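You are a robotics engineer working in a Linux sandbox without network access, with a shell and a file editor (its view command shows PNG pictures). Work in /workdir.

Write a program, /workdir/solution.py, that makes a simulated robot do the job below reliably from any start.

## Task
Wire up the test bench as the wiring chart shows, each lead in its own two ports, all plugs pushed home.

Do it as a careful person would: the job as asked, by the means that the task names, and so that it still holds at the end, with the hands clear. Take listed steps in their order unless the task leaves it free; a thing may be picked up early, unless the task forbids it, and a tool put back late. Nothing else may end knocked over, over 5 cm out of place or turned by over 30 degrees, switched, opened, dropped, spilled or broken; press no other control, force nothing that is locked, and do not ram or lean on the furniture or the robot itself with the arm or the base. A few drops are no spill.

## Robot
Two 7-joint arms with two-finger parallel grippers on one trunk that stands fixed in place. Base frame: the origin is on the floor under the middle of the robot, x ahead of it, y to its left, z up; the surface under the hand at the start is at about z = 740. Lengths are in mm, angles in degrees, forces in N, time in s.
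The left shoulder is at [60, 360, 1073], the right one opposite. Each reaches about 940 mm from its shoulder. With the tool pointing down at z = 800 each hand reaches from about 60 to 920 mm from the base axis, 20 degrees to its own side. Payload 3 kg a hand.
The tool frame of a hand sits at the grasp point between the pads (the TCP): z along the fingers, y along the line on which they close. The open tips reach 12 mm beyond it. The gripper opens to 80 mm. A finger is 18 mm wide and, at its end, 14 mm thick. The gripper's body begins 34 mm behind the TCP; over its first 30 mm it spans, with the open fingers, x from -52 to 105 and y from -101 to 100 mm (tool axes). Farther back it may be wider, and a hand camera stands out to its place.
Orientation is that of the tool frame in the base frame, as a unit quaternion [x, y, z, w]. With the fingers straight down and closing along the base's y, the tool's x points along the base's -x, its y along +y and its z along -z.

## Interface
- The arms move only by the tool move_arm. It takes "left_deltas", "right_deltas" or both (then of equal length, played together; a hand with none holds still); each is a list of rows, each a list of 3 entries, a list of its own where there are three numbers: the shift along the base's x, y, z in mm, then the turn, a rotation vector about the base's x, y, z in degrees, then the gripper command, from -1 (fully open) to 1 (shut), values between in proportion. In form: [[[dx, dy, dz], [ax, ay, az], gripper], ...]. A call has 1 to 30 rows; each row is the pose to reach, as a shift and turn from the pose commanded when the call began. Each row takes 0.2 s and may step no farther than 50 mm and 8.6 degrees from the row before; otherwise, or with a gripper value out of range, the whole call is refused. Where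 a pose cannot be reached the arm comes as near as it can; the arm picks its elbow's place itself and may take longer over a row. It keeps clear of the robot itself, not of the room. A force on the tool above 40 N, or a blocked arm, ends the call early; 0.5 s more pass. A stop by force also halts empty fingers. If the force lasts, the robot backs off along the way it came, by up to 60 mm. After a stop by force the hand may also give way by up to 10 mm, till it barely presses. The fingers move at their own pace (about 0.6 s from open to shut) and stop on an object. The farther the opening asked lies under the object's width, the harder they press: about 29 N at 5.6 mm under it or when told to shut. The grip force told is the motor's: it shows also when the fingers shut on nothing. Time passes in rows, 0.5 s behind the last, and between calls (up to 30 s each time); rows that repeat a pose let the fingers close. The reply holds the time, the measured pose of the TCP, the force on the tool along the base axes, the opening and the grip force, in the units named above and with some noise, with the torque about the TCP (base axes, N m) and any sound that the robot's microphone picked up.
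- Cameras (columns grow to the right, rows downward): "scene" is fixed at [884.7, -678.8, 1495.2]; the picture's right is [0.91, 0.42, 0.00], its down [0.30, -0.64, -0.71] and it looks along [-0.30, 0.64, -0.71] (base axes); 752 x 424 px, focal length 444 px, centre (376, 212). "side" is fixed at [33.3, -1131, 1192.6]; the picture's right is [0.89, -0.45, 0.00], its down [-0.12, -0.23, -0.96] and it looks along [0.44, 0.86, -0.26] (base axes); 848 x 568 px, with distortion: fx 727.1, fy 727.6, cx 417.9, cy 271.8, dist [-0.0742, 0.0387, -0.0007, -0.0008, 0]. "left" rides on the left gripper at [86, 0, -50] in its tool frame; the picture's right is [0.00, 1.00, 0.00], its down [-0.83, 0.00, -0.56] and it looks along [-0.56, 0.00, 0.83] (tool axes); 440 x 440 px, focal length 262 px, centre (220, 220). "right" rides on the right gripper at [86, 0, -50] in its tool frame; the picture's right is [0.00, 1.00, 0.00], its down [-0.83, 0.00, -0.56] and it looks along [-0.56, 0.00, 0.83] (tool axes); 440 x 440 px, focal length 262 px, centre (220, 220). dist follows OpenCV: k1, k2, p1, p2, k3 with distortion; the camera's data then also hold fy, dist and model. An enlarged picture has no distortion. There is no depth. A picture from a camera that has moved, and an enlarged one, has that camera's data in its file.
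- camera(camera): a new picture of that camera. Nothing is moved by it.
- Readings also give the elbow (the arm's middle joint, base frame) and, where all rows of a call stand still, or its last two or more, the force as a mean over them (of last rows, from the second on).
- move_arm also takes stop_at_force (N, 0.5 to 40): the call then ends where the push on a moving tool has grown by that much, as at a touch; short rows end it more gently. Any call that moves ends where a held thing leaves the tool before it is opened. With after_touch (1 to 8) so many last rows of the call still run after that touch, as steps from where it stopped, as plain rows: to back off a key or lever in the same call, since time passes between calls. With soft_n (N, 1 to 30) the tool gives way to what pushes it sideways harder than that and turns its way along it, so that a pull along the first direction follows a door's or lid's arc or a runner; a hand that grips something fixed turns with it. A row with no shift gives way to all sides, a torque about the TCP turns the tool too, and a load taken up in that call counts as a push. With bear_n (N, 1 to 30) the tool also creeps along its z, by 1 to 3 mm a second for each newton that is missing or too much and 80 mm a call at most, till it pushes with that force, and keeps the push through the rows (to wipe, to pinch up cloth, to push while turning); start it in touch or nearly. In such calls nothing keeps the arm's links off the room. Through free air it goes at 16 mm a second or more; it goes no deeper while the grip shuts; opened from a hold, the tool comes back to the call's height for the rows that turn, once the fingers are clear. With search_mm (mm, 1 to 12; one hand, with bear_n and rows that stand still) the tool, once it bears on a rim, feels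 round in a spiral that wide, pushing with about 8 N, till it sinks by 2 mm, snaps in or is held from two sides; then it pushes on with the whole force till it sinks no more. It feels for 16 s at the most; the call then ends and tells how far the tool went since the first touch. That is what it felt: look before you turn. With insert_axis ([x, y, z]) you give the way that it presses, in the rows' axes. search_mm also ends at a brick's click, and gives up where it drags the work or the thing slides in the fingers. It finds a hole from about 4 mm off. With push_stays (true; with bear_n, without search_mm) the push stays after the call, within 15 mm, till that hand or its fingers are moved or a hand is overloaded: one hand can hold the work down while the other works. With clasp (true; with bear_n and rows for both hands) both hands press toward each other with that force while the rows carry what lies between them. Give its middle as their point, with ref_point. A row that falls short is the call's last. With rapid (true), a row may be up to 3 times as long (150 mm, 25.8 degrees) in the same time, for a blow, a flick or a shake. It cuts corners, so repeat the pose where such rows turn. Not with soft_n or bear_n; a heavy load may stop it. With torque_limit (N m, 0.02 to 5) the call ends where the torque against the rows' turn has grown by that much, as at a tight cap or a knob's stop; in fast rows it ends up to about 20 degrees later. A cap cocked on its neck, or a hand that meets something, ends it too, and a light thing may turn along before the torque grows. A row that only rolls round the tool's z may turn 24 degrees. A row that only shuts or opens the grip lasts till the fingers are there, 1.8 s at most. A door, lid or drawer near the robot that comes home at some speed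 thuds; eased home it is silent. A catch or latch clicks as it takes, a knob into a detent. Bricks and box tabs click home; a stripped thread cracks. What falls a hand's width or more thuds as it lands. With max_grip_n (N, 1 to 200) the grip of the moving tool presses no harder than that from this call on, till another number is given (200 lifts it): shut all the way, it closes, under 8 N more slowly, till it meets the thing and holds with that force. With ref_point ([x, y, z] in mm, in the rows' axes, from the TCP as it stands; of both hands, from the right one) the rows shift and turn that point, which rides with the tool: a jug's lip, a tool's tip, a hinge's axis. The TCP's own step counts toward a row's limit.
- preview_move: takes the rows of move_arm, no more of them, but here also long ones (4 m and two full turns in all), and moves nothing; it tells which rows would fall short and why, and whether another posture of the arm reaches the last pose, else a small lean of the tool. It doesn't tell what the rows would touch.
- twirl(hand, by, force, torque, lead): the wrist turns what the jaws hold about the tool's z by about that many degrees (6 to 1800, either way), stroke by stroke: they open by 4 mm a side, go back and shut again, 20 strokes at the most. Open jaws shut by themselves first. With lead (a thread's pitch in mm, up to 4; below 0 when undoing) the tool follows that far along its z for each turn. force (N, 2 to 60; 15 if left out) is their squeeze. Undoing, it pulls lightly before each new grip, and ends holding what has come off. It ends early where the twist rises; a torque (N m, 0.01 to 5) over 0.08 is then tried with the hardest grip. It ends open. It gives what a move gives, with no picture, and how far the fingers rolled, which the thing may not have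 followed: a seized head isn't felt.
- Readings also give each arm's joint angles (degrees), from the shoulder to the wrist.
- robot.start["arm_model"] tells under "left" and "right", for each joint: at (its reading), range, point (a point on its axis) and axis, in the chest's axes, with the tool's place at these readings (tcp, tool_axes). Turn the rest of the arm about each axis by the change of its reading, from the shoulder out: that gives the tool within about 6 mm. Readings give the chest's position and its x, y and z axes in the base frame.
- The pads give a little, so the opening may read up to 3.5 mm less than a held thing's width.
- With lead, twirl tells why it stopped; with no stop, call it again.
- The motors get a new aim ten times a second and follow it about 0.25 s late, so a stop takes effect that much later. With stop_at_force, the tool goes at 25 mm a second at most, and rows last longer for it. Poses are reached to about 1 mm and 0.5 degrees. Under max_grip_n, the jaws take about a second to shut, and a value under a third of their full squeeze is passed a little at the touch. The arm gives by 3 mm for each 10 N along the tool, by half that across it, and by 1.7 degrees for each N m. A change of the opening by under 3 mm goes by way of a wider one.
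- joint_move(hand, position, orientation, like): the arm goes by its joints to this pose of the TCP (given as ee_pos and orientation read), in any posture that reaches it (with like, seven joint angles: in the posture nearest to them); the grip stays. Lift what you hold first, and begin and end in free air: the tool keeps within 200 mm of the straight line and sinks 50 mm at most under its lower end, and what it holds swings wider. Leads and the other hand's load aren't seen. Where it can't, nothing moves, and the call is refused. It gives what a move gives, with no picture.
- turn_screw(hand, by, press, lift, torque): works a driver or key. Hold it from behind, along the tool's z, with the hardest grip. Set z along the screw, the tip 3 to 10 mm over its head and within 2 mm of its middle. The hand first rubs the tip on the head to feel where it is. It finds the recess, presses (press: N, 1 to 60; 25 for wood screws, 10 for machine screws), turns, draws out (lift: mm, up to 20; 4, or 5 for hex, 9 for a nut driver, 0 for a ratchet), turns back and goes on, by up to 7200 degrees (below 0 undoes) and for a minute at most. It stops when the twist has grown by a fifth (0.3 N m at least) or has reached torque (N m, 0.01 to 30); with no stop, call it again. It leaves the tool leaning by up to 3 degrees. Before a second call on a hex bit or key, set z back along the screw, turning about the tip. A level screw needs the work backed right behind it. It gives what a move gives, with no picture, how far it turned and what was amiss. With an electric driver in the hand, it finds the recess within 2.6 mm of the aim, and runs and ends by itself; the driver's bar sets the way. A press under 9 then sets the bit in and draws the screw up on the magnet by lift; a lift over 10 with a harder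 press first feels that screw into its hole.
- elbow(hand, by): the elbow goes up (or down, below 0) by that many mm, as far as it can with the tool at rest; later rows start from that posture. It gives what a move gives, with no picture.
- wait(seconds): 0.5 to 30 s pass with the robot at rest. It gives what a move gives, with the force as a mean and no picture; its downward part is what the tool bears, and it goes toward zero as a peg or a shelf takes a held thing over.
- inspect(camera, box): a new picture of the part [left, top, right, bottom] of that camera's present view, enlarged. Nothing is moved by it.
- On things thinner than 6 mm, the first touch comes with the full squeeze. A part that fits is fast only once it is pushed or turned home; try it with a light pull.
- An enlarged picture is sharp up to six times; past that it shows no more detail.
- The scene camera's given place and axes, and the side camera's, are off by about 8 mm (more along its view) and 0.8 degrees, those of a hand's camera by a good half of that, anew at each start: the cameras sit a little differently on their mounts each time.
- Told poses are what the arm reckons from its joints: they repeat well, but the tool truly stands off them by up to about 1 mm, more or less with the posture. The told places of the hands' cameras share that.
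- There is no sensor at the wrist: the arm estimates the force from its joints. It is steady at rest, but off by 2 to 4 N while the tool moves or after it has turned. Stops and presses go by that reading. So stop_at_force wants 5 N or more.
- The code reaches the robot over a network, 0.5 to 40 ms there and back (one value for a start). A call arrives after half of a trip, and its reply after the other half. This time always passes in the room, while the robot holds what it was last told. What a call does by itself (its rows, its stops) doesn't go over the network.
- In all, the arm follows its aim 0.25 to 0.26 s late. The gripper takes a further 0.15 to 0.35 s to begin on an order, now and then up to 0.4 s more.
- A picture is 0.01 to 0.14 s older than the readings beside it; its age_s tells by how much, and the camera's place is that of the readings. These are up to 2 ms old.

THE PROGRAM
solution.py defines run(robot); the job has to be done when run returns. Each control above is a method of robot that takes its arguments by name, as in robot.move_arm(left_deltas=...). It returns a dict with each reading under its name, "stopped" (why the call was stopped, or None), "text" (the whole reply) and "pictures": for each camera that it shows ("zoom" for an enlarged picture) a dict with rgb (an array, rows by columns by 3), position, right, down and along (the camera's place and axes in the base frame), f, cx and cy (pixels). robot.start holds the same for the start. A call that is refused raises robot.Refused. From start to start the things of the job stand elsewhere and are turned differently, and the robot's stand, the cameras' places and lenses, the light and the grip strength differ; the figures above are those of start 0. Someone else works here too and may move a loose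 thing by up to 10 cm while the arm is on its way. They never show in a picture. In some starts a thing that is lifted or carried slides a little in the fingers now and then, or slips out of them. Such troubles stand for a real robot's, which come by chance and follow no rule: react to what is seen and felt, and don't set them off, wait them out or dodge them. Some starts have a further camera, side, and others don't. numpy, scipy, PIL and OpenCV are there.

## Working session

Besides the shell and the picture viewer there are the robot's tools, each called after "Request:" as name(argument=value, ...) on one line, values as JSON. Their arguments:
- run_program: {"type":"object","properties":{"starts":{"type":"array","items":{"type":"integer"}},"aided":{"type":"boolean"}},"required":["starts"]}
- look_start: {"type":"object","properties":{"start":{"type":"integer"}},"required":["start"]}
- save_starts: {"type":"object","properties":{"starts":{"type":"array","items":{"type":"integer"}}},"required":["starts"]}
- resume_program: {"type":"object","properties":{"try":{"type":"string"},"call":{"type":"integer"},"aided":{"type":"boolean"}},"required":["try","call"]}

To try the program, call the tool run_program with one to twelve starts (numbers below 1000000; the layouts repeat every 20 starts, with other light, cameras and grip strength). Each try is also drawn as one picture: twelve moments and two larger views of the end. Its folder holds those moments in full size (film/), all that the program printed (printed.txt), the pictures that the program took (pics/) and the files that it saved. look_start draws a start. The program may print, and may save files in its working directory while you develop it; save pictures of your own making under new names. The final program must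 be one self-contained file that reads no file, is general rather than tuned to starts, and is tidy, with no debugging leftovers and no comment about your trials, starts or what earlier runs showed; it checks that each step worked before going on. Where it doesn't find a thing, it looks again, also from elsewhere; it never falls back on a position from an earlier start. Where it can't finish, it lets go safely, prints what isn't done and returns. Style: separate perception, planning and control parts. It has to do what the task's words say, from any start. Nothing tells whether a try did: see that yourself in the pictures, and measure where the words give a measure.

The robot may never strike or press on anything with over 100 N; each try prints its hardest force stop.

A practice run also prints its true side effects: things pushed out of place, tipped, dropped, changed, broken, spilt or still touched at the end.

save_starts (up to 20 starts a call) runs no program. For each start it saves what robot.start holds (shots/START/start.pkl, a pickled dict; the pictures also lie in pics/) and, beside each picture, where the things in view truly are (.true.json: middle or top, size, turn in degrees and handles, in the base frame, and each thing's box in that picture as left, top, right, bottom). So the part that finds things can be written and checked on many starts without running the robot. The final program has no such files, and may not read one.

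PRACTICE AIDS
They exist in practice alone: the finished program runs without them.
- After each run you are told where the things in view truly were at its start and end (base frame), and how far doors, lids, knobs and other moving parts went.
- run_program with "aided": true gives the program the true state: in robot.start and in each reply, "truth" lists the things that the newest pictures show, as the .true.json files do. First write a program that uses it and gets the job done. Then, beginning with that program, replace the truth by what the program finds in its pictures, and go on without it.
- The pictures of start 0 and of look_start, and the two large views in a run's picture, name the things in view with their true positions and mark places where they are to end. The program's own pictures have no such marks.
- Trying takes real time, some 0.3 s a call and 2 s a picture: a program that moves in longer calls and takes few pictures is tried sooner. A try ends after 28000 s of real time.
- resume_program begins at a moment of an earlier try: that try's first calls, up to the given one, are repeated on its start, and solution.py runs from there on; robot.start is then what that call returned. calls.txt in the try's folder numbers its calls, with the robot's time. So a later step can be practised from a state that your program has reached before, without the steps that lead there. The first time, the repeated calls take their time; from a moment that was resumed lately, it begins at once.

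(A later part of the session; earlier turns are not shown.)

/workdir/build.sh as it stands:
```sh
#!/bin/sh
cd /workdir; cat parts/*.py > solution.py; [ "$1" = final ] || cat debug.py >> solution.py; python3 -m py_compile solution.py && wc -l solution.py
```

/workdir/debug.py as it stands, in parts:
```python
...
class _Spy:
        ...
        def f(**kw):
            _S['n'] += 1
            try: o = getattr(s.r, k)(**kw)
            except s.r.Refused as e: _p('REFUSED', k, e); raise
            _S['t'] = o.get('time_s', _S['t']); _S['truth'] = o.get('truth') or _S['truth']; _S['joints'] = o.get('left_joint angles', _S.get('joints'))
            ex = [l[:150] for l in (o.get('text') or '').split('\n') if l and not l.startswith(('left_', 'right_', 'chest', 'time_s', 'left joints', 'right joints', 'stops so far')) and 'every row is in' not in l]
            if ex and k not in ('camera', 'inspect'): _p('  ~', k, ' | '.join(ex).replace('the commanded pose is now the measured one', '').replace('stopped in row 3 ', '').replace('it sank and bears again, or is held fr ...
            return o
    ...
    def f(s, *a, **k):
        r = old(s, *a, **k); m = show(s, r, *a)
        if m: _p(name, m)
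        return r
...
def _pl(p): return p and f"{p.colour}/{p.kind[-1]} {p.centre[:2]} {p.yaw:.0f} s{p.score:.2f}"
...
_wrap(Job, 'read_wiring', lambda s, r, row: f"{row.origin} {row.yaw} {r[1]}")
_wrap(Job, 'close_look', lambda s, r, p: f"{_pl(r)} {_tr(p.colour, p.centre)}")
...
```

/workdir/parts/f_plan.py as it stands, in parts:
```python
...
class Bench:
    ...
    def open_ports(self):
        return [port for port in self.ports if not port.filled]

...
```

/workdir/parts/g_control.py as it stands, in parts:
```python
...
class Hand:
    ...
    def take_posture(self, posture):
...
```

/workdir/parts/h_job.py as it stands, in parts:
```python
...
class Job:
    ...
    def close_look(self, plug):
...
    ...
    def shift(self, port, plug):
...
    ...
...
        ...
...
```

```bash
                                 (9 + 4 * part, half + 17 + 20 * part, -4 - 29 * part), 7))
    finger = np.concatenate(finger)
    body = [box_points((-21, -101, -60), (21, 101, -34), 9), box_points((-29, -101, -100), (29, 101, -66), 15),
            box_points((-52, -16, -81), (-25, 16, -45), 9), box_points((-44, -44, -240), (44, 44, -105), 22)]
    camera = vec((28, -95), (72, -67), (95, -50.5), (108, -70), (87, -84), (28, -102))
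    for (a, b), y in itertools.product(zip(camera[:-1], camera[1:]), (-13, 0, 13)):
        body.append(np.insert(np.linspace(a, b, 5), 1, y, axis=1))
    return np.r_[finger, finger * vec(1, -1, 1)], np.concatenate(body)


def is_clear(solids, poses, opening):
    """Whether the hand keeps its distance from the table and the solids at all these poses."""
    for points, margin, floor in zip(hand_points(opening), (2.5, 5.0), (-1.0, 8.0)):
        for tcp, axes in poses:
            placed = points @ axes.T + tcp
            if placed[:, 2].min() < TABLE + floor:
                return False
            for box in solids:
                if box.distance(tcp) < 250 and box.distance(placed).min() < margin:
                    return False
    return True


def raised(pose, *heights):
    return [(pose[0] + height * UP, pose[1]) for height in heights]


# ----------------------------------------------------------------------------------------------
# Planning: grasps and paths
# ----------------------------------------------------------------------------------------------

CROWDED = 25.0
OVER_CABLES = CABLE + 0.7


def obstacles(bench, plug):
    """Points of the other leads, and of other plugs' bodies, round a plug or a stretch of cable."""
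    frame, shape, cables = Frame(plug.centre, plug.yaw), plug.shape, []
    for colour, points in bench.leads.items():
        points = points[np.linalg.norm(points - plug.centre, axis=1) < 55]
        along, across, _ = frame.to_local(points).T
        own = np.abs(across) < shape.width / 2 + 2.5 + 0.15 * np.maximum(np.abs(along) - 10, 0)
        if colour != plug.colour:
            own &= (colour in ("white", "black")) & (np.abs(along - (shape.length + shape.metal) / 2) < shape.metal / 2 + 2)
        cables.append(points[~own])
    bodies = [Frame(other.centre, other.yaw).to_base(box_points(
        (-other.shape.length / 2 - 3, -other.shape.width / 2, 0), (other.shape.length / 2, other.shape.width / 2, 1), 2))
        for other in bench.loose if other is not plug and np.linalg.norm(other.centre - plug.centre) < 70]
    return np.concatenate(cables), np.concatenate(bodies + [np.zeros((0, 3))])


def crowding(plug, grasp, cables, bodies):
    """A measure, in square mm, of what the fingers would land on or pinch with the plug."""
    def covered(points):
        along, across, _ = np.abs(Frame(middle, plug.yaw + grasp.skew).to_local(points)).T
        across = across[along < FINGER_HALF + 1.5]
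        return (across < grasp.opening / 2 + FINGER_THICK + 1).sum(), (across < plug.shape.width / 2).sum()
    middle = grasp.pick_pose(plug)[0] + 2.4 * np.sin(2 * np.radians(grasp.tilt)) * heading(plug.yaw + grasp.skew)
    near, on_top = covered(cables)
    return float((near if grasp.floor < CABLE else 0.08 * near + 0.7 * on_top) + covered(bodies)[0])


def holds_for(bench, port):
    """The ways to hold a plug, in the port's posture, that leave the hand clear at the port."""
    if port.posture == "plain":
        ways = [(0, 13.5), (10, 14.5), (20, 16.0)]
    else:
        ways = [(45, 19.0)] if port.upright else [(40, 18.5), (45, 19.0)]
    solids = [box for box in bench.solids() if box.origin is not port.place]
    holds = [Grasp(port.kind, port.posture, *way) for way in ways]
    return [hold for hold in holds
            if is_clear(solids, approach(port, hold) + [hold.port_pose(port)], SHAPES[port.kind].width + 6)]


def approach(port, grasp):
    """The last poses of a held plug's way, from above its port down to the port's axis."""
    before = grasp.port_pose(port, SHAPES[port.kind].metal + STANDOFF + 13)
    return raised(before, 25 if port.upright else 38, 0)


def rolled(bench, place, tilt, angles):
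    """Poses of the leaning hand rolled about its fingers; half a turn stands a held plug on its tip."""
    return [(place, turn("z", bench.row.yaw) @ tool_axes(0, tilt, True) @ turn("z", -angle)) for angle in angles]


def carry_path(bench, port, grasp, start):
    """From the pick to the port's axis: up, along the devices at a safe distance, and down."""
    def out(point, depth):
        return point * vec(1, 1, 0) - max(0, depth - bench.depth(point)) * ahead + height * UP
    ahead = heading(bench.row.yaw)
    above, before = approach(port, grasp)
    height = TABLE + 125 if port.upright else above[0][2]
    lift = (start[0] + 20 * UP - 5 * ahead, start[1])
    if port.upright:
        return [lift, (out(start[0], 100), start[1]), *rolled(bench, out(above[0], 100), grasp.tilt, (0, 60, 120, 180)),
                above, before]
    for depth in (60, 80, 105):
        first, last = (out(start[0], depth), start[1]), (out(above[0], depth), above[1])
        way = [(point, axes) for point in np.linspace(first[0], last[0], 6) for axes in (first[1], last[1])]
        if is_clear(bench.solids(), way, grasp.opening):
            break
    return [lift, first, last, above, before]


def best_grasp(bench, choices, limit):
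    """Of (effort, plug, grasp) choices, the cheapest (plug, grasp) whose way down is clear, or None."""
    around = {plug: obstacles(bench, plug) for plug in {plug for _, plug, _ in choices}}
    costs = [effort + crowding(plug, grasp, *around[plug]) for effort, plug, grasp in choices]
    solids = bench.solids()
    for cost, (_, plug, grasp) in sorted(zip(costs, choices), key=lambda pair: pair[0]):
        if cost < limit and is_clear(solids, raised(grasp.pick_pose(plug), 0, 15, 30, 50, 75), grasp.opening):
            return plug, grasp
    return None


def plugging_grasp(bench, plug, port):
    """The best grasp that takes a plug straight to its port, or None."""
    askew = wrap(plug.yaw - bench.row.yaw)
    holds, choices = holds_for(bench, port), []
    for hold, more, floor, gap, skew in itertools.product(holds, (0, 3, 7), (1.0, OVER_CABLES), (6, 3.5), (0, 8, 16)):
        if abs(askew) - skew < (125 if port.posture == "plain" else 50) and (floor < CABLE or hold.tilt <= 10):
            effort = 0.1 * (hold.tilt - holds[0].tilt) + 0.4 * skew + more + 6 - gap + 3 * (floor - 1)
            choices.append((effort, plug, replace(hold, lead=hold.lead + more, floor=floor, gap=gap,
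                                                  skew=-np.sign(askew) * skew)))
    best = best_grasp(bench, choices, CROWDED)
    return best and best[1]


def shifting_grasp(bench, plug, whim):
    """The best (part, grasp) for moving a plug elsewhere; whim(n) varies the choice between attempts."""
    choices = []
    if plug.score > 0:
        for lead, floor, gap, skew in itertools.product((6, 13, 21, 28), (1.0, OVER_CABLES), (6, 3.5), (0, 15, -15)):
            effort = 0.3 * abs(skew) + 0.6 * abs(lead - 13) + 3 * (floor - 1) + 6 - gap
            choices.append((effort, plug, Grasp(plug.kind, "plain", 0, lead, floor, gap, skew)))
    for stretch, gap in itertools.product(cable_stretches(bench.leads[plug.colour], plug), (7, 4.5)):
        if bench.depth(stretch.centre) < 280:
            effort = 12 + 0.2 * np.linalg.norm(stretch.centre - plug.centre) + 7 - gap
            choices.append((effort, stretch, Grasp("cable", "plain", 0, stretch.shape.length / 2, 0.3, gap)))
    for _, part, grasp in choices:
        if abs(wrap(part.yaw + grasp.skew - bench.row.yaw)) > 95:
            grasp.skew += 180
    choices += [(effort + 6, part, replace(grasp, tilt=20)) for effort, part, grasp in choices if part is plug]
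    return best_grasp(bench, [(effort + extra, part, grasp)
                              for (effort, part, grasp), extra in zip(choices, whim(len(choices)))], np.inf)


def free_spot(bench, plug, port, whim):
    """A roomy place near a plug where it can lie pointing at the devices."""
    spots = bench.row.to_base([(-depth, bench.across(plug.centre) + shift, plug.centre[2])
                               for depth in range(80, 211, 10) for shift in range(-140, 141, 10)])
    along, across, _ = Frame(plug.centre, plug.yaw).to_local(bench.leads[plug.colour]).T
    moving = (along > -130) & (along < 30) & (np.abs(across) < 12 - 0.25 * along)
    others = cKDTree(np.concatenate([points[~moving] if colour == plug.colour else points
                                     for colour, points in bench.leads.items()] + [np.zeros((1, 3))]))
    room = np.min([others.query(spots + step * heading(bench.row.yaw))[0] for step in (-18, 0, 18)], axis=0)
    cost = (-np.minimum(room, 36) + 0.05 * np.linalg.norm(spots - plug.centre, axis=1) + 0.5 * whim(len(spots))
            + 0.04 * np.linalg.norm(spots - port.place, axis=1) + np.maximum(np.abs(bench.across(spots) + 70) - 420, 0))
    other = bench.other_end(plug.colour, plug)
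    if other is not None:
        span = np.linalg.norm(spots - other, axis=1)
        cost += np.maximum(span - 250, 0) + 0.12 * np.maximum(np.abs(bench.across(spots) - bench.across(other)) - 110, 0)
    return spots[cost.argmin()]


def resting_pose(bench, plug, pose, spot):
    """Where a hand that took a plug at this pose lays it on a spot, turned toward the devices."""
    facing = wrap(bearing(pose[1][:, 1]) - bench.row.yaw) % 180 - 90
    swing = turn("z", np.clip(-wrap(plug.yaw - bench.row.yaw), -90 - facing, 90 - facing))
    tcp = spot + swing @ (pose[0] - plug.centre)
    return tcp + max(0, bench.depth(tcp) - 275) * heading(bench.row.yaw), swing @ pose[1]


# ----------------------------------------------------------------------------------------------
# Planning: the order of work, so that no lead comes to lie on a plug that is still loose
# ----------------------------------------------------------------------------------------------

LEAD_LENGTH = 390.0


def pair_up(bench, ports):
    """(plug, port) for these ports; a plug that isn't seen is guessed, with score 0, at its cable's end."""
    moves = []
    for colour in COLOURS:
        plugs = [plug for plug in bench.loose if plug.colour == colour]
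        wanting = [port for port in ports if port.colour == colour]
        cost = np.array([(bench.across(plug.centre) - bench.across(port.place)) ** 2 + 1e6 * port.upright
                         + 1e8 * (plug.kind != port.kind) for plug in plugs for port in wanting])
        pairs = zip(*linear_sum_assignment(cost.reshape(len(plugs), len(wanting))))
        pairs = [(plugs[i], wanting[j]) for i, j in pairs if plugs[i].kind == wanting[j].kind]
        unpaired = [port for port in wanting if all(port is not paired for _, paired in pairs)]
        end = lead_end(bench.leads[colour], bench.other_end(colour)) if unpaired else None
        if end is not None:
            pairs.append((Plug(colour, unpaired[0].kind, end[0] - 10 * heading(end[1]), end[1]), unpaired[0]))
        moves += pairs
    return moves


def lead_curve(ends):
    """Points of a springy lead that leaves its two ends, each (place, yaw of its plug), backward."""
    (first, first_yaw), (last, last_yaw) = ends
    part = np.linspace(0, 1, 60)[:, None]
    for reach in range(60, 300, 10):
        controls = (first, first - reach * heading(first_yaw), last - reach * heading(last_yaw), last)
        curve = sum(weight * part ** k * (1 - part) ** (3 - k) * control
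                    for k, (weight, control) in enumerate(zip((1, 3, 3, 1), controls)))
        if np.linalg.norm(np.diff(curve[:, :2], axis=0), axis=1).sum() > LEAD_LENGTH + 45:
            break
    return curve


def cover(points, plug, reach):
    """From 0 to 1, how closely a lead's points lie to a plug's body."""
    along, across, _ = np.abs(Frame(plug.centre, plug.yaw).to_local(points)).T
    return 1 / (1 + (np.hypot(np.maximum(along - 6, 0), across).min(initial=999) / reach) ** 4)


def lead_cover(bench, moves, colour, done):
    """How much a lead covers the plug of each move, once the done ones of its own moves are made."""
    def seated(port):
        return port.place - 15 * heading(yaw) - 50 * port.upright * heading(yaw + 90), yaw

    def ends(part):
        return ([seated(port) for port in bench.ports if port.filled and port.colour == colour]
                + [(plug.centre + part * (k in done) * (seated(port)[0] - plug.centre), yaw if k in done else plug.yaw)
                   for k, (plug, port) in enumerate(moves) if plug.colour == colour])
    yaw = bench.row.yaw
    if not done or len(ends(1)) < 2:
        return np.array([cover(bench.leads[colour], plug, 14) * (plug.colour != colour) for plug, _ in moves])
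    covers = np.zeros(len(moves))
    for part, weight in ((1.0, 1.0), (0.66, 0.45), (0.33, 0.3)):
        curve = lead_curve(ends(part))
        for k, (plug, _) in enumerate(moves):
            far = np.linalg.norm(curve[:, :2] - plug.centre[:2], axis=1) > 0
            if plug.colour == colour:
                own_end = 0 if np.allclose(curve[0], plug.centre) else len(curve) - 1
                far = np.abs(np.arange(len(curve)) - own_end) > 25
            covers[k] = max(covers[k], weight * cover(curve[far], plug, 22))
    return covers


def first_move(bench, moves, side, posture):
    """The move that begins the order in which the plugs are least covered when their turn comes."""
    count = len(moves)
    bits, states = 1 << np.arange(count), np.arange(1 << count)
    made = (states[:, None] & bits) > 0
    upright = np.array([port.upright for _, port in moves])
    costs = 0.4 * np.outer(made[:, upright].sum(1), ~upright)
    for colour in COLOURS:
        own = [k for k, (plug, _) in enumerate(moves) if plug.colour == colour]
        for flags in itertools.product((False, True), repeat=len(own)):
            done = [k for k, flag in zip(own, flags) if flag]
            costs[(made[:, own] == flags).all(1)] += lead_cover(bench, moves, colour, done)
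        for k, j in itertools.permutations(own, 2):
            costs[:, k] += 9 * (upright[k] & ~made[:, j])
    modes = [(port.device.hand, port.posture) for _, port in moves]
    change = np.array([[0.12 * (a[0] != b[0]) + 0.05 * (a[1] != b[1]) for b in modes] for a in modes + [(side, posture)]])
    rest = np.zeros((len(states), count))
    for level in reversed(range(count)):
        now = states[made.sum(1) == level]
        options = np.where(made[now], np.inf, costs[now] + 0.95 * rest[now[:, None] | bits, np.arange(count)])
        rest[now] = (options[:, None] + change[:-1]).min(2)
    doubts = [0.3 * max(port.attempts - 2, 0) + 0.3 * (plug.score == 0) for plug, port in moves]
    return moves[int((options[0] + change[-1] + doubts).argmin())]
E
python3 - <<'E'
def edit(p,pairs):
    s=open(p).read()
    for a,b in pairs:
        assert a in s,a
        s=s.replace(a,b)
    open(p,'w').write(s)
edit('/workdir/parts/g_control.py',[
('''            "leaning": (tool_axes(0, 40, True), (-19, 22, 20, 125, -145, 13, -42)),
            "rolling": (tool_axes(0, 45, True), (96, 68, -53, 121, 44, 4, -134))}''','''            "leaning": (tool_axes(0, 42, True), (-19, 22, 20, 125, -145, 13, -42))}'''),
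('''        rows = [self.row(*pose) for pose in self.steps(path, 400, 65)]
        return "fall short" not in self.robot.preview_move(**{self.side + "_deltas": rows})["text"]
''','''        rows = [self.row(*pose) for pose in self.steps(path, 400, 65)]
        for last, row in zip(rows, rows[1:]):
            if np.linalg.norm(np.subtract(row[1], last[1])) > 180:
                row[1] = (np.array(row[1]) * (1 - 360 / np.linalg.norm(row[1]))).tolist()
        return "fall short" not in self.robot.preview_move(**{self.side + "_deltas": rows})["text"]
'''),
("POSTURES[self.posture][0] if self.posture else self.axes)","POSTURES[self.posture][0])")])
s=open('/workdir/parts/h_job.py').read()
a=s.index("    # ---- Keeping track of the loose plugs")
head=s[:a].replace("MAX_STEPS, MAX_FAILURES = 70, 7","MAX_STEPS, MAX_ATTEMPTS = 80, 14").replace("        self.bench = None\n","        self.bench = None\n        self.chance = np.random.default_rng(0)\n")
head=head.replace("yaw = float(np.degrees(np.arctan2(-run[0], run[1])))","yaw = bearing(run) - 90")
open('/workdir/parts/h_job.py','w').write(head+'''    # ---- Keeping track of the leads

    def overview(self, across, depth=120.0):
        middle = self.bench.row.to_base((-depth, across, TABLE))
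        self.hand.look_down_at(middle, TABLE + 235, self.bench.row.yaw)
        self.bench.take_in(self.hand.look(), middle, vec(210, 270), 1.0)

    def search(self, side, again=0):
        """Looks over the part of the table where that hand's leads lie, from other places if again."""
        self.use(side).take_posture("plain")
        for across in (-30, 240) if side == "left" else (-390, -170):
            self.overview(across + (0, 60, -60)[again % 3], (120, 190, 70)[again % 3])

    def close_look(self, plug):
        """The same plug as seen from just above it, or None if it doesn't show there."""
        self.hand.look_down_at(plug.centre, TABLE + 115, self.bench.row.yaw)
        view = self.hand.look(plug.centre + corners((-85, -85, 0), (85, 85, 0)))
        self.bench.take_in(view, plug.centre, vec(95, 95), 0.5)
        near = [other for other in self.bench.loose if (other.colour, other.kind) == (plug.colour, plug.kind)
                and np.linalg.norm(other.centre - plug.centre) < 30]
        return min(near, key=lambda other: np.linalg.norm(other.centre - plug.centre), default=None)

    def whim(self, port):
        """Random costs that grow with the attempts on a port, so that a failed one isn't repeated."""
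        return lambda count: self.chance.uniform(0, min(12 * max(port.attempts - 2, 0), 50), count)

    # ---- Handling a plug

    def close_on(self, pose, grasp):
        """Lowers the fingers to a pose and closes them; True if they then hold what the grasp is for."""
        hand = self.hand
        hand.opening = grasp.opening
        above, near = raised(pose, 75, 15)
        if hand.follow([(above[0] * vec(1, 1, 0) + hand.tcp[2] * UP, above[1]), above, near], 25):
            hand.follow([pose], 2.5, stop_at_force=8)
            if hand.stopped:
                hand.follow(raised((hand.tcp, hand.axes), 0.4))
            grasp.floor += hand.tcp[2] - pose[0][2]
            if grasp.floor < (SHAPES[grasp.kind].height - 1.4 if grasp.tilt < 30 else 3.0):
                hand.grip(0)
                if self.holding(grasp):
                    return True
        self.let_go(max(grasp.opening, hand.width + 6))
        return False

    def holding(self, grasp):
        return abs(self.hand.width - SHAPES[grasp.kind].held) < 1.1

    def let_go(self, opening):
        hand = self.hand
        hand.grip(opening)
        hand.follow([(hand.tcp - 22 * hand.axes[:, 2], hand.axes)], 8)
        hand.follow(hand.rise(TABLE + 110), 25)

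    def lay_down(self, port, plug, taken_at):
        """Lays what the hand holds on a free spot."""
        hand = self.hand
        pose = resting_pose(self.bench, plug, taken_at, free_spot(self.bench, plug, port, self.whim(port)))
        hand.follow(hand.rise(TABLE + 40) + raised(pose, max(27, hand.tcp[2] - pose[0][2]), 16), 12)
        hand.follow(raised(pose, 1.5), 2.5, stop_at_force=8)
        self.let_go(hand.width + 12)

    def shift(self, port, plug):
        """Draws a plug, by its body or its cable, to a free place where it can be taken squarely."""
        hand = self.hand
        choice = shifting_grasp(self.bench, plug, self.whim(port))
        if choice is None or not hand.take_posture("plain"):
            return
        part, grasp = choice
        pose = grasp.pick_pose(part)
        if self.close_on(pose, grasp):
            back = np.clip(250 - self.bench.depth(hand.tcp), 0, 25) * heading(self.bench.row.yaw)
            hand.follow([(hand.tcp + 6 * UP - back, hand.axes)], 8)
            self.lay_down(port, plug, pose)
            port.awkward = False

    def press_home(self, port, grasp):
        """Feels the held plug into its port; True once it has clicked in."""
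        hand, ahead, metal = self.hand, port.axes[:, 0], SHAPES[port.kind].metal
        for search in (4, 7):
            hand.follow([grasp.port_pose(port, metal + STANDOFF)], 3, stop_at_force=8)
            if not self.holding(grasp):
                return False
            hand.send([(hand.tcp, hand.axes)] * 3, bear_n=15, search_mm=search, insert_axis=ahead.tolist())
            short = (grasp.port_pose(port)[0] - hand.tcp) @ ahead
            if "snap" in hand.text and short < 12:
                return True
            hand.follow([(hand.tcp - max(metal + STANDOFF + 4 - short, 8) * ahead, hand.axes)], 4)
        return False

    def unroll(self, tilt, height):
        """Backs away from the devices and rolls the leaning hand level again."""
        hand, bench = self.hand, self.bench
        level = rolled(bench, hand.tcp, tilt, [0])[0][1]
        angle = (90 - bearing(level.T @ hand.axes[:, 0])) % 360 - 90
        place = hand.rise(height)[0][0] - max(0, 100 - bench.depth(hand.tcp)) * heading(bench.row.yaw)
        hand.follow(hand.rise(height) + rolled(bench, place, tilt, np.linspace(angle, 0, 4)), 25)

    def plug_in(self, port, plug, grasp):
        """Takes a plug to its port; where that fails, the plug is left on the table."""
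        hand, bench = self.hand, self.bench
        pose = grasp.pick_pose(plug)
        way = raised(pose, 75, 0) + carry_path(bench, port, grasp, pose) + [grasp.port_pose(port)]
        if not hand.can_follow(way) or not self.close_on(pose, grasp):
            port.awkward = True
            return
        pose = (hand.tcp, hand.axes)
        lift, *path = carry_path(bench, port, grasp, pose)
        port.filled = (hand.follow([lift], 8) and self.holding(grasp) and hand.follow(path, 20)
                       and self.press_home(port, grasp))
        if port.filled:
            bench.loose.remove(plug)
        keeps = not port.filled and hand.width > 1.5
        if not keeps:
            self.let_go(plug.shape.width + 7)
        if port.upright:
            self.unroll(grasp.tilt, TABLE + (115 if keeps else 165))
        if keeps:
            away = max(0.0, 90 - bench.depth(hand.tcp)) * heading(bench.row.yaw)
            hand.follow([(hand.rise(TABLE + 65)[0][0] - away, hand.axes)], 15)
            self.lay_down(port, plug, pose)

    def work_on(self, plug, port):
        """One attempt at a port: plugs its plug in if that can be taken as it lies, or else shifts it."""
        def direct(plug):
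            return plugging_grasp(bench, plug, port) if plug.score > 0 and not port.awkward else None
        bench, hand = self.bench, self.use(port.device.hand)
        port.attempts += 1
        hand.take_posture(port.posture if direct(plug) else "plain")
        seen = self.close_look(plug)
        if seen is None:
            seen = next((guess for guess, goal in pair_up(bench, bench.open_ports()) if goal is port
                         and plug.score == 0 and np.linalg.norm(guess.centre - plug.centre) < 30), None)
        if seen is not None:
            grasp = direct(seen)
            if grasp and hand.take_posture(port.posture):
                self.plug_in(port, seen, grasp)
            else:
                self.shift(port, seen)
        self.overview(bench.across((plug.centre + port.place) / 2))

    # ---- Checking the result

    def press_again(self, port, out):
        """Pushes a plug home that stands out of its port."""
        hand = self.hand
        holds = holds_for(self.bench, port)
        if holds and hand.take_posture(port.posture):
            grasp = replace(holds[0], gap=3.5)
            hand.follow(hand.rise())
            if self.close_on(grasp.port_pose(port, out), grasp):
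                hand.send([(hand.tcp, hand.axes)] * 10, bear_n=15, insert_axis=port.axes[:, 0].tolist())
                self.let_go(grasp.opening)

    def measure(self, ports):
        """How far each of a device's plugs stands out, as seen from above; None for an empty port."""
        bench, hand = self.bench, self.use(ports[0].device.hand)
        points = np.concatenate([port.plug_box().corners(35) for port in ports])
        middle = np.mean([port.place for port in ports], axis=0)
        hand.take_posture("plain")
        hand.look_down_at(middle - 25 * heading(bench.row.yaw), TABLE + 175, bench.row.yaw)
        view = hand.look(points)
        return [seating(view, [box.corners(1.0) for box in bench.fixed], port) for port in ports]

    def check(self):
        """Looks at every filled port; True if all their plugs are home."""
        sound = True
        for device in DEVICES if self.hand.side == "left" else DEVICES[::-1]:
            ports = [port for port in self.bench.ports if port.device is device and port.filled]
            for port, out in zip(ports, self.measure(ports) if ports else []):
                if out is not None and out < 2.5:
                    continue
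                sound = False
                port.attempts += 1
                if out is not None and out < SHAPES[port.kind].metal and port.attempts < self.MAX_ATTEMPTS:
                    self.press_again(port, out)
                else:
                    port.filled = False
                    self.overview(self.bench.across(port.place))
        return sound

    def wire(self):
        bench, searches = self.bench, 0
        self.search("right")
        self.search("left")
        for _ in range(self.MAX_STEPS):
            ports = [port for port in bench.open_ports() if port.attempts < self.MAX_ATTEMPTS]
            moves = pair_up(bench, ports)
            if moves:
                self.work_on(*first_move(bench, moves, self.hand.side, self.hand.posture))
            elif ports and searches < 6:
                searches += 1
                self.search(ports[0].device.hand, searches)
            elif self.check():
                break

    def finish(self):
        for hand in sorted(self.hands.values(), key=lambda hand: hand is not self.hand):
            hand.park()


def run(robot):
    job = Job(robot)
    try:
        job.survey()
        job.wire()
        for port in job.bench.open_ports():
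            print(f"Not done: the {port.colour} lead is not in {port.name}.")
    except NotFound as problem:
        print(f"Not done: no lead is plugged in, because {problem}.")
    job.finish()
''')
s=open('/workdir/debug.py').read()
a=s.index("_wrap(Job, 'pick_up'");b=s.index("def _plain(o)")
s=s[:a]+'''_wrap(Job, 'close_on', lambda s, r, p, g: f"{r} {g.kind} {g.posture} tilt{g.tilt} lead{g.lead} floor{g.floor:.1f} gap{g.gap} skew{g.skew:.0f} at {p[0][:2]} shut{_S.get('shut')}")
_wrap(Hand, 'grip', lambda s, r, o: _S.update(shut=s.width if o == 0 else _S.get('shut')))
_wrap(Job, 'press_home', lambda s, r, p, g: f"{p.name} {r} off {(s.hand.tcp-g.port_pose(p)[0])@p.axes} w{s.hand.width}")
_wrap(Job, 'lay_down', lambda s, r, *a: f"{s.hand.tcp}")
_wrap(Job, 'measure', lambda s, r, ps: f"{[(p.name, o if o is None else round(float(o), 1)) for p, o in zip(ps, r)]}")
_wrap(Job, 'unroll', lambda s, r, *a: f"{_S.get('joints')}")
_wrap(Job, 'search', lambda s, r, *a: f"{len(s.bench.loose)} {' '.join(p.colour[:3]+p.kind[-1]+'%d'%(p.score*100) for p in s.bench.loose)}")
_do = Job.work_on
def _do2(s, plug, port):
    _p('STEP', port.name, port.posture, _pl(plug), 'try', port.attempts, 'awk' * port.awkward, 'loose', len(s.bench.loose), '/', len(s.bench.open_ports()), f"real{_tm.time()-_S['t0']:.0f} cpu{_tm.process_time():.0f}")
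    _S.setdefault('benches', []).append((_S['n'], _pk.dumps(_plain(s.bench)))); return _do(s, plug, port)
Job.work_on = _do2
'''+s[b:]
a=s.index("        _p('RESULT");b=s.index("    _fin(s)")
s=s[:a]+'''        _p('RESULT filled', sum(p.filled for p in s.bench.ports), 'attempts', sum(p.attempts for p in s.bench.ports), f"real{_tm.time()-_S['t0']:.0f}")
'''+s[b:]
s=s.replace("_S['truth'] = o.get('truth') or _S['truth']","_S['truth'] = o.get('truth') or _S['truth']; _S['joints'] = o.get('left_joint angles', _S.get('joints'))")
s=s.replace("def _p(*a): print(f\"[{_S['n']} t{_S['t']:.0f}]\", *a, flush=True)","_log = open('log.txt', 'w')\ndef _p(*a):\n    print(f\"[{_S['n']} t{_S['t']:.0f}]\", *a, flush=True, file=_log)\n    if a[0].startswith('RESULT'): print(*a)")
s=s.replace(" | (left hand): it sank and bears again, or is held from two sides; ","")
s=s.replace(".replace('stopped in row 3 ', '')",".replace('stopped in row 3 ', '').replace('it sank and bears again, or is held from two sides', 'sank').replace('tool went since the first touch', 'went')")
open('/workdir/debug.py','w').write(s)
E
./build.sh; cat > t17.py <<'E'
exec(open('/workdir/dev.py').read())
rows=pickle.load(open('rows.pkl','rb'))
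cols=['black','red','black','red','blue','yellow','blue','yellow','white','green','orange','white','green','orange']
for s in map(int,sys.argv[1:]):
    t=time.time();V=views(s);r=rows[s]-(3,0,0);row=Frame(r,0.)
    bench=Bench(row,{d.name:Frame(r+(0,d.row_y,0),0.) for d in DEVICES},Frame(r+(170,-50,0),0.),cols)
    for k in (6,7,1,0): bench.take_in(V[k],vec(r[0]-120,V[k].eye[1],740),vec(210,270),1.)
    t1=time.time();out=[];mode=('left','plain')
    mv=pair_up(bench,bench.open_ports());pl,po=first_move(bench,mv,*mode);t2=time.time()
    for pl,po in mv:
        g=plugging_grasp(bench,pl,po) if pl.score else None
        if g: out.append(f"{po.name.split()[1]}"+('^' if g.floor>2 else ''))
        else:
            c=shifting_grasp(bench,pl,lambda n:np.zeros(n));out.append(f"[{po.name.split()[1]} {'guess' if not pl.score else ''} d{bench.depth(pl.centre):.0f} "+(f"{c[1].kind[0]}{c[1].lead:.0f} {np.linalg.norm(c[0].centre-pl.centre):.0f} c{crowding(*c,*obstacles(bench,c[0])):.0f}]" if c else 'NONE]'))
    print(s,len(bench.loose),'first',first_move(bench,mv,*mode)[1].name,' '.join(out),f'{t1-t:.0f} {t2-t1:.1f} {time.time()-t2:.0f}',flush=True)
E
python3 t17.py 0 1 2 3 4 5 6 7 8 9 > /tmp/o1 & python3 t17.py 10 11 12 13 14 15 16 17 18 19 > /tmp/o2; wait; cat /tmp/o1 /tmp/o2
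```

```text
1611 solution.py
0 12 first supply + IN- - IN+ + LO^ COM V HI A [1 guess d54 c9 31 c0] 2^ B C^ [3 guess d278 c9 28 c0] 4 0.4 1
1 14 first tester LO IN- - [IN+  d133 c9 37 c0] + LO COM V HI [1  d157 u13 0 c19] A^ 2 B C 3 4 0.2 1
2 14 first tester IN- IN- - + IN+ COM LO HI V 1 A B 2 3^ C 7 0.3 1
3 14 first supply + - IN- IN+ + COM LO V HI 1 A B 2^ C 3 4 0.4 1
4 14 first supply + - IN- + IN+ COM LO HI V 1 A 2^ B C 3 5 0.4 1
5 14 first tester LO - IN- IN+ + LO COM V HI 1 A 2 B C 3 4 0.3 1
6 14 first tester IN+ - IN- IN+ + LO COM HI^ V A^ 1 B [2  d12 c9 84 c0] C 3 6 0.3 1
7 14 first charger 2 - [IN-  d3 c9 77 c0] + IN+ COM LO HI V A 1 2 B 3 C 2 0.2 1
8 14 first tester IN+ - IN- IN+ + LO COM HI^ V 1^ A 2^ B 3 C 6 0.3 1
9 14 first supply - - IN- IN+ + LO^ COM HI V 1 A B 2 C 3 2 0.2 1
10 14 first tester LO - [IN-  d98 c9 50 c0] + IN+ LO COM HI^ V 1 A B 2^ 3 C 4 0.2 1
11 14 first tester IN+ - IN- IN+ + LO COM V HI^ A 1 2 B 3 C 3 0.3 1
12 14 first tester LO - IN- + IN+ [COM  d106 b13 0 c3] LO V HI 1 A 2 B 3 C 4 0.3 1
13 14 first tester HI [IN-  d148 b13 0 c5] [-  d148 b13 0 c5] IN+ + LO COM V HI A 1 B^ 2 C 3^ 6 0.2 1
14 14 first tester LO - [IN-  d130 b13 0 c8] + [IN+  d23 c9 86 c0] LO [COM  d113 b6 0 c1] V HI 1 A B 2 3 C 5 0.3 2
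15 13 first supply - IN- - IN+ + LO COM V HI 1 A 2 B C^ [3 guess d81 c9 84 c0] 3 0.4 1
16 14 first tester LO IN- - IN+ + LO COM V HI A 1 B 2 3 C 7 0.2 1
17 14 first tester LO - IN- + IN+ LO [COM  d97 b6 0 c7] HI V 1 A 2^ B^ C 3 3 0.3 1
18 14 first tester IN- - IN- + [IN+  d52 c9 28 c0] LO [COM  d97 b13 0 c3] V HI A^ [1  d161 u6 0 c42] 2 B [3  d13 c9 92 c0] C 3 0.2 2
19 14 first tester IN+ - IN- + IN+ LO COM HI^ [V  d141 b6 0 c0] 1 A 2 B C 3 2 0.3 1
```

```bash
cd /workdir && cat > ed.py <<'E'
def edit(p,*pairs):
    p='/workdir/'+(p if '.' in p else [f for f in __import__('glob').glob('parts/*.py',root_dir='/workdir') if f[6]==p][0])
    s=open(p).read()
    for a,b in pairs:
        assert s.count(a)==1,(s.count(a),a)
        s=s.replace(a,b)
    open(p,'w').write(s)
E
python3 - <<'E'
from ed import edit
edit('h',('''        """The same plug as seen from just above it, or None if it doesn't show there."""''','''        """The move (plug, port) for this plug as seen from just above it, or None if it isn't there."""'''),
('''        near = [other for other in self.bench.loose if (other.colour, other.kind) == (plug.colour, plug.kind)
                and np.linalg.norm(other.centre - plug.centre) < 30]
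        return min(near, key=lambda other: np.linalg.norm(other.centre - plug.centre), default=None)
''','''        near = [(seen, port) for seen, port in pair_up(self.bench, self.bench.open_ports())
                if seen.colour == plug.colour and np.linalg.norm(seen.centre - plug.centre) < 35]
        return min(near, key=lambda move: np.linalg.norm(move[0].centre - plug.centre), default=None)
'''),
('''        def direct(plug):
''','''        def direct(plug, port):
'''),
('''        port.attempts += 1
        hand.take_posture(port.posture if direct(plug) else "plain")
        seen = self.close_look(plug)
        if seen is None:
            seen = next((guess for guess, goal in pair_up(bench, bench.open_ports()) if goal is port
                         and plug.score == 0 and np.linalg.norm(guess.centre - plug.centre) < 30), None)
        if seen is not None:
            grasp = direct(seen)
            if grasp and hand.take_posture(port.posture):
                self.plug_in(port, seen, grasp)
            else:
                self.shift(port, seen)
''','''        port.attempts += 1
        hand.take_posture(port.posture if direct(plug, port) else "plain")
        move = self.close_look(plug)
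        if move is not None:
            plug, port = move
            grasp = direct(plug, port)
            if grasp and hand.take_posture(port.posture):
                self.plug_in(port, plug, grasp)
            else:
                self.shift(port, plug)
'''))
edit('debug.py',('f"{_pl(r)} {_tr','f"{r and _pl(r[0])} {_tr'))
E
./build.sh
```

```text
1609 solution.py
```

Request:
run_program(starts=[0,1,7,14,18,13], aided=true)

```text
start 0: the program ran to its end; ended at 1902 s after 1007 calls; force stops 2, the hardest at 40 N; side effects: none; picture: runs/013_start0/film.png
truly, at the start (base frame, mm): black lead middle [535.0, 288.0, 743.0]; black plug middle [640.0, 349.0, 745.0], turned -72.0 degrees; black plug middle [656.0, 299.0, 745.0], turned -72.0 degrees; red lead middle [540.0, 157.0, 743.0]; red plug middle [660.0, 175.0, 745.0], turned -93.0 degrees; red plug middle [657.0, 124.0, 745.0], turned -93.0 degrees; blue lead middle [492.0, 3.0, 743.0]; blue plug middle [594.0, 55.0, 745.0], turned -69.0 degrees; blue plug middle [618.0, 10.0, 745.0], turned -81.0 degrees; yellow lead middle [513.0, -115.0, 744.0]; yellow plug middle [622.0, -60.0, 745.0], turned -65.0 degrees; yellow plug middle [632.0, -107.0, 745.0], turned -81.0 degrees; white lead middle [540.0, -204.0, 743.0]; white plug middle [645.0, -172.0, 744.0], turned -95.0 degrees; white plug middle [665.0, -228.0, 743.0], turned -87.0 degrees; green lead middle [496.0, -209.0, 742.0]
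truly, at the end (base frame, mm): black lead middle [591.0, 250.0, 755.0]; black plug middle [708.0, 320.0, 770.0], turned -90.0 degrees; black plug middle [707.0, 188.0, 770.0], turned -90.0 degrees; red lead middle [593.0, 210.0, 751.0]; red plug middle [707.0, 280.0, 770.0], turned -90.0 degrees; red plug middle [707.0, 150.0, 770.0], turned -90.0 degrees; blue lead middle [663.0, -27.0, 771.0]; blue plug middle [708.0, 90.0, 770.0], turned -90.0 degrees; blue plug middle [730.0, -34.0, 784.0], turned 82.0 degrees; yellow lead middle [659.0, -50.0, 808.0]; yellow plug middle [707.0, 52.0, 770.0], turned -90.0 degrees; yellow plug middle [729.0, -66.0, 783.0], turned 90.0 degrees; white lead middle [602.0, -262.0, 765.0]; white plug middle [705.0, -152.0, 770.0], turned -89.0 degrees; white plug middle [678.0, -300.0, 749.0], turned -146.0 degrees; green lead middle [537.0, -294.0, 751.0]
Not done: the green lead is not in charger 2.
Not done: the white lead is not in phone A.
Not done: the green lead is not in phone B.
Not done: the orange lead is not in phone C.
RESULT filled 10 attempts 72 real4370

start 1: the program ran to its end; ended at 531 s after 310 calls; force stops 0; side effects: none; picture: runs/013_start1/film.png
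truly, at the start (base frame, mm): black lead middle [587.0, 185.0, 743.0]; black plug middle [688.0, 236.0, 745.0], turned -62.0 degrees; black plug middle [712.0, 190.0, 745.0], turned -62.0 degrees; red lead middle [522.0, 107.0, 743.0]; red plug middle [641.0, 129.0, 745.0], turned -92.0 degrees; red plug middle [640.0, 77.0, 745.0], turned -92.0 degrees; blue lead middle [577.0, -42.0, 743.0]; blue plug middle [689.0, 4.0, 745.0], turned -80.0 degrees; blue plug middle [698.0, -47.0, 745.0], turned -80.0 degrees; yellow lead middle [582.0, -174.0, 746.0]; yellow plug middle [682.0, -106.0, 745.0], turned -67.0 degrees; yellow plug middle [702.0, -154.0, 745.0], turned -67.0 degrees; white lead middle [502.0, -253.0, 743.0]; white plug middle [612.0, -214.0, 744.0], turned -86.0 degrees; white plug middle [620.0, -264.0, 744.0], turned -82.0 degrees; green lead middle [618.0, -243.0, 742.0]
truly, at the end (base frame, mm): black lead middle [645.0, 226.0, 754.0]; black plug middle [758.0, 270.0, 770.0], turned -90.0 degrees; black plug middle [757.0, 138.0, 770.0], turned -90.0 degrees; red lead middle [641.0, 169.0, 755.0]; red plug middle [758.0, 230.0, 770.0], turned -90.0 degrees; red plug middle [757.0, 100.0, 770.0], turned -90.0 degrees; blue lead middle [712.0, -76.0, 769.0]; blue plug middle [757.0, 40.0, 770.0], turned -90.0 degrees; blue plug middle [779.0, -84.0, 783.0], turned 89.0 degrees; yellow lead middle [691.0, -100.0, 772.0]; yellow plug middle [757.0, 2.0, 770.0], turned -90.0 degrees; yellow plug middle [779.0, -116.0, 783.0], turned 81.0 degrees; white lead middle [645.0, -289.0, 754.0]; white plug middle [755.0, -202.0, 770.0], turned -90.0 degrees; white plug middle [757.0, -369.0, 769.0], turned -91.0 degrees; green lead middle [648.0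, -341.0, 755.0]
RESULT filled 14 attempts 16 real757

start 7: the program ran to its end; ended at 596 s after 337 calls; force stops 1, the hardest at 40 N; side effects: none; picture: runs/013_start7/film.png
truly, at the start (base frame, mm): black lead middle [590.0, 327.0, 743.0]; black plug middle [689.0, 367.0, 745.0], turned -59.0 degrees; black plug middle [715.0, 323.0, 745.0], turned -59.0 degrees; red lead middle [540.0, 253.0, 743.0]; red plug middle [661.0, 269.0, 745.0], turned -95.0 degrees; red plug middle [656.0, 217.0, 745.0], turned -95.0 degrees; blue lead middle [548.0, 126.0, 743.0]; blue plug middle [663.0, 165.0, 745.0], turned -84.0 degrees; blue plug middle [669.0, 113.0, 745.0], turned -84.0 degrees; yellow lead middle [498.0, 59.0, 744.0]; yellow plug middle [620.0, 52.0, 745.0], turned -105.0 degrees; yellow plug middle [605.0, 3.0, 745.0], turned -106.0 degrees; white lead middle [603.0, -31.0, 742.0]; white plug middle [681.0, 60.0, 744.0], turned -94.0 degrees; white plug middle [680.0, 8.0, 743.0], turned -94.0 degrees; green lead middle [581.0, -197.0, 742.0]
truly, at the end (base frame, mm): black lead middle [599.0, 385.0, 754.0]; black plug middle [708.0, 420.0, 770.0], turned -90.0 degrees; black plug middle [707.0, 288.0, 770.0], turned -90.0 degrees; red lead middle [591.0, 319.0, 754.0]; red plug middle [708.0, 380.0, 770.0], turned -90.0 degrees; red plug middle [708.0, 250.0, 770.0], turned -90.0 degrees; blue lead middle [661.0, 72.0, 771.0]; blue plug middle [708.0, 190.0, 770.0], turned -90.0 degrees; blue plug middle [730.0, 66.0, 783.0], turned 97.0 degrees; yellow lead middle [656.0, 42.0, 772.0]; yellow plug middle [707.0, 152.0, 770.0], turned -90.0 degrees; yellow plug middle [729.0, 34.0, 783.0], turned 102.0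 degrees; white lead middle [606.0, -165.0, 758.0]; white plug middle [705.0, -52.0, 770.0], turned -90.0 degrees; white plug middle [707.0, -220.0, 769.0], turned -90.0 degrees; green lead middle [599.0, -183.0, 752.0]
RESULT filled 14 attempts 18 real860

start 14: the program ran to its end; ended at 572 s after 336 calls; force stops 0; side effects: none; picture: runs/013_start14/film.png
truly, at the start (base frame, mm): black lead middle [377.0, 207.0, 744.0]; black plug middle [461.0, 297.0, 745.0], turned -57.0 degrees; black plug middle [488.0, 252.0, 745.0], turned -52.0 degrees; red lead middle [480.0, 194.0, 743.0]; red plug middle [567.0, 278.0, 745.0], turned -59.0 degrees; red plug middle [595.0, 234.0, 745.0], turned -59.0 degrees; blue lead middle [383.0, 42.0, 744.0]; blue plug middle [490.0, 100.0, 745.0], turned -73.0 degrees; blue plug middle [504.0, 51.0, 745.0], turned -74.0 degrees; yellow lead middle [443.0, 16.0, 743.0]; yellow plug middle [563.0, 6.0, 745.0], turned -107.0 degrees; yellow plug middle [548.0, -44.0, 745.0], turned -107.0 degrees; white lead middle [463.0, -107.0, 742.0]; white plug middle [573.0, -150.0, 744.0], turned -124.0 degrees; white plug middle [544.0, -193.0, 743.0], turned -124.0 degrees; green lead middle [382.0, -306.0, 742.0]
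truly, at the end (base frame, mm): black lead middle [492.0, 262.0, 754.0]; black plug middle [607.0, 320.0, 770.0], turned -90.0 degrees; black plug middle [607.0, 188.0, 770.0], turned -90.0 degrees; red lead middle [491.0, 212.0, 755.0]; red plug middle [607.0, 280.0, 770.0], turned -90.0 degrees; red plug middle [607.0, 150.0, 770.0], turned -90.0 degrees; blue lead middle [565.0, -29.0, 772.0]; blue plug middle [607.0, 90.0, 770.0], turned -90.0 degrees; blue plug middle [629.0, -34.0, 783.0], turned 94.0 degrees; yellow lead middle [564.0, -60.0, 803.0]; yellow plug middle [607.0, 52.0, 770.0], turned -90.0 degrees; yellow plug middle [629.0, -66.0, 783.0], turned 88.0 degrees; white lead middle [495.0, -233.0, 754.0]; white plug middle [605.0, -152.0, 770.0], turned -90.0 degrees; white plug middle [607.0, -319.0, 769.0], turned -90.0 degrees; green lead middle [498.0, -294.0, 756.0]
RESULT filled 14 attempts 18 real898

start 18: the program ran to its end; ended at 563 s after 304 calls; force stops 0; side effects: none; picture: runs/013_start18/film.png
truly, at the start (base frame, mm): black lead middle [392.0, 249.0, 743.0]; black plug middle [484.0, 328.0, 745.0], turned -62.0 degrees; black plug middle [508.0, 282.0, 745.0], turned -62.0 degrees; red lead middle [449.0, 90.0, 743.0]; red plug middle [541.0, 167.0, 745.0], turned -64.0 degrees; red plug middle [568.0, 123.0, 745.0], turned -61.0 degrees; blue lead middle [425.0, 95.0, 745.0]; blue plug middle [540.0, 68.0, 745.0], turned -107.0 degrees; blue plug middle [522.0, 23.0, 745.0], turned -116.0 degrees; yellow lead middle [449.0, -89.0, 743.0]; yellow plug middle [564.0, -50.0, 745.0], turned -84.0 degrees; yellow plug middle [570.0, -102.0, 745.0], turned -84.0 degrees; white lead middle [338.0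, -168.0, 742.0]; white plug middle [454.0, -146.0, 744.0], turned -92.0 degrees; white plug middle [453.0, -198.0, 743.0], turned -92.0 degrees; green lead middle [446.0, -184.0, 746.0]
truly, at the end (base frame, mm): black lead middle [491.0, 251.0, 754.0]; black plug middle [607.0, 320.0, 770.0], turned -90.0 degrees; black plug middle [607.0, 188.0, 770.0], turned -91.0 degrees; red lead middle [491.0, 219.0, 755.0]; red plug middle [608.0, 280.0, 770.0], turned -90.0 degrees; red plug middle [607.0, 150.0, 770.0], turned -90.0 degrees; blue lead middle [540.0, -4.0, 765.0]; blue plug middle [607.0, 90.0, 770.0], turned -90.0 degrees; blue plug middle [629.0, -34.0, 783.0], turned 95.0 degrees; yellow lead middle [558.0, -58.0, 774.0]; yellow plug middle [607.0, 52.0, 770.0], turned -90.0 degrees; yellow plug middle [629.0, -66.0, 783.0], turned 91.0 degrees; white lead middle [495.0, -239.0, 755.0]; white plug middle [606.0, -152.0, 770.0], turned -90.0 degrees; white plug middle [607.0, -320.0, 769.0], turned -90.0 degrees; green lead middle [497.0, -293.0, 756.0]
RESULT filled 14 attempts 15 real834

start 13: the program ran to its end; ended at 737 s after 447 calls; force stops 0; side effects: none; picture: runs/013_start13/film.png
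truly, at the start (base frame, mm): black lead middle [354.0, 289.0, 743.0]; black plug middle [470.0, 326.0, 745.0], turned -81.0 degrees; black plug middle [473.0, 283.0, 745.0], turned -82.0 degrees; red lead middle [444.0, 313.0, 743.0]; red plug middle [565.0, 301.0, 745.0], turned -109.0 degrees; red plug middle [548.0, 251.0, 745.0], turned -108.0 degrees; blue lead middle [400.0, 158.0, 744.0]; blue plug middle [509.0, 211.0, 745.0], turned -77.0 degrees; blue plug middle [521.0, 160.0, 745.0], turned -76.0 degrees; yellow lead middle [455.0, 106.0, 743.0]; yellow plug middle [576.0, 110.0, 745.0], turned -100.0 degrees; yellow plug middle [567.0, 59.0, 745.0], turned -100.0 degrees; white lead middle [450.0, -235.0, 742.0]; white plug middle [529.0, -148.0, 744.0], turned -55.0 degrees; white plug middle [559.0, -190.0, 743.0], turned -55.0 degrees; green lead middle [372.0, -330.0, 743.0]
truly, at the end (base frame, mm): black lead middle [492.0, 293.0, 755.0]; black plug middle [608.0, 370.0, 770.0], turned -90.0 degrees; black plug middle [607.0, 238.0, 770.0], turned -91.0 degrees; red lead middle [492.0, 278.0, 755.0]; red plug middle [607.0, 330.0, 770.0], turned -89.0 degrees; red plug middle [608.0, 200.0, 770.0], turned -90.0 degrees; blue lead middle [566.0, 22.0, 772.0]; blue plug middle [607.0, 140.0, 770.0], turned -90.0 degrees; blue plug middle [629.0, 16.0, 783.0], turned 91.0 degrees; yellow lead middle [562.0, -14.0, 771.0]; yellow plug middle [607.0, 102.0, 770.0], turned -90.0 degrees; yellow plug middle [629.0, -16.0, 783.0], turned 86.0 degrees; white lead middle [495.0, -189.0, 754.0]; white plug middle [605.0, -102.0, 770.0], turned -90.0 degrees; white plug middle [607.0, -269.0, 769.0], turned -92.0 degrees; green lead middle [498.0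, -237.0, 755.0]
Not done: the white lead is not in phone A.
RESULT filled 13 attempts 30 real1038
```

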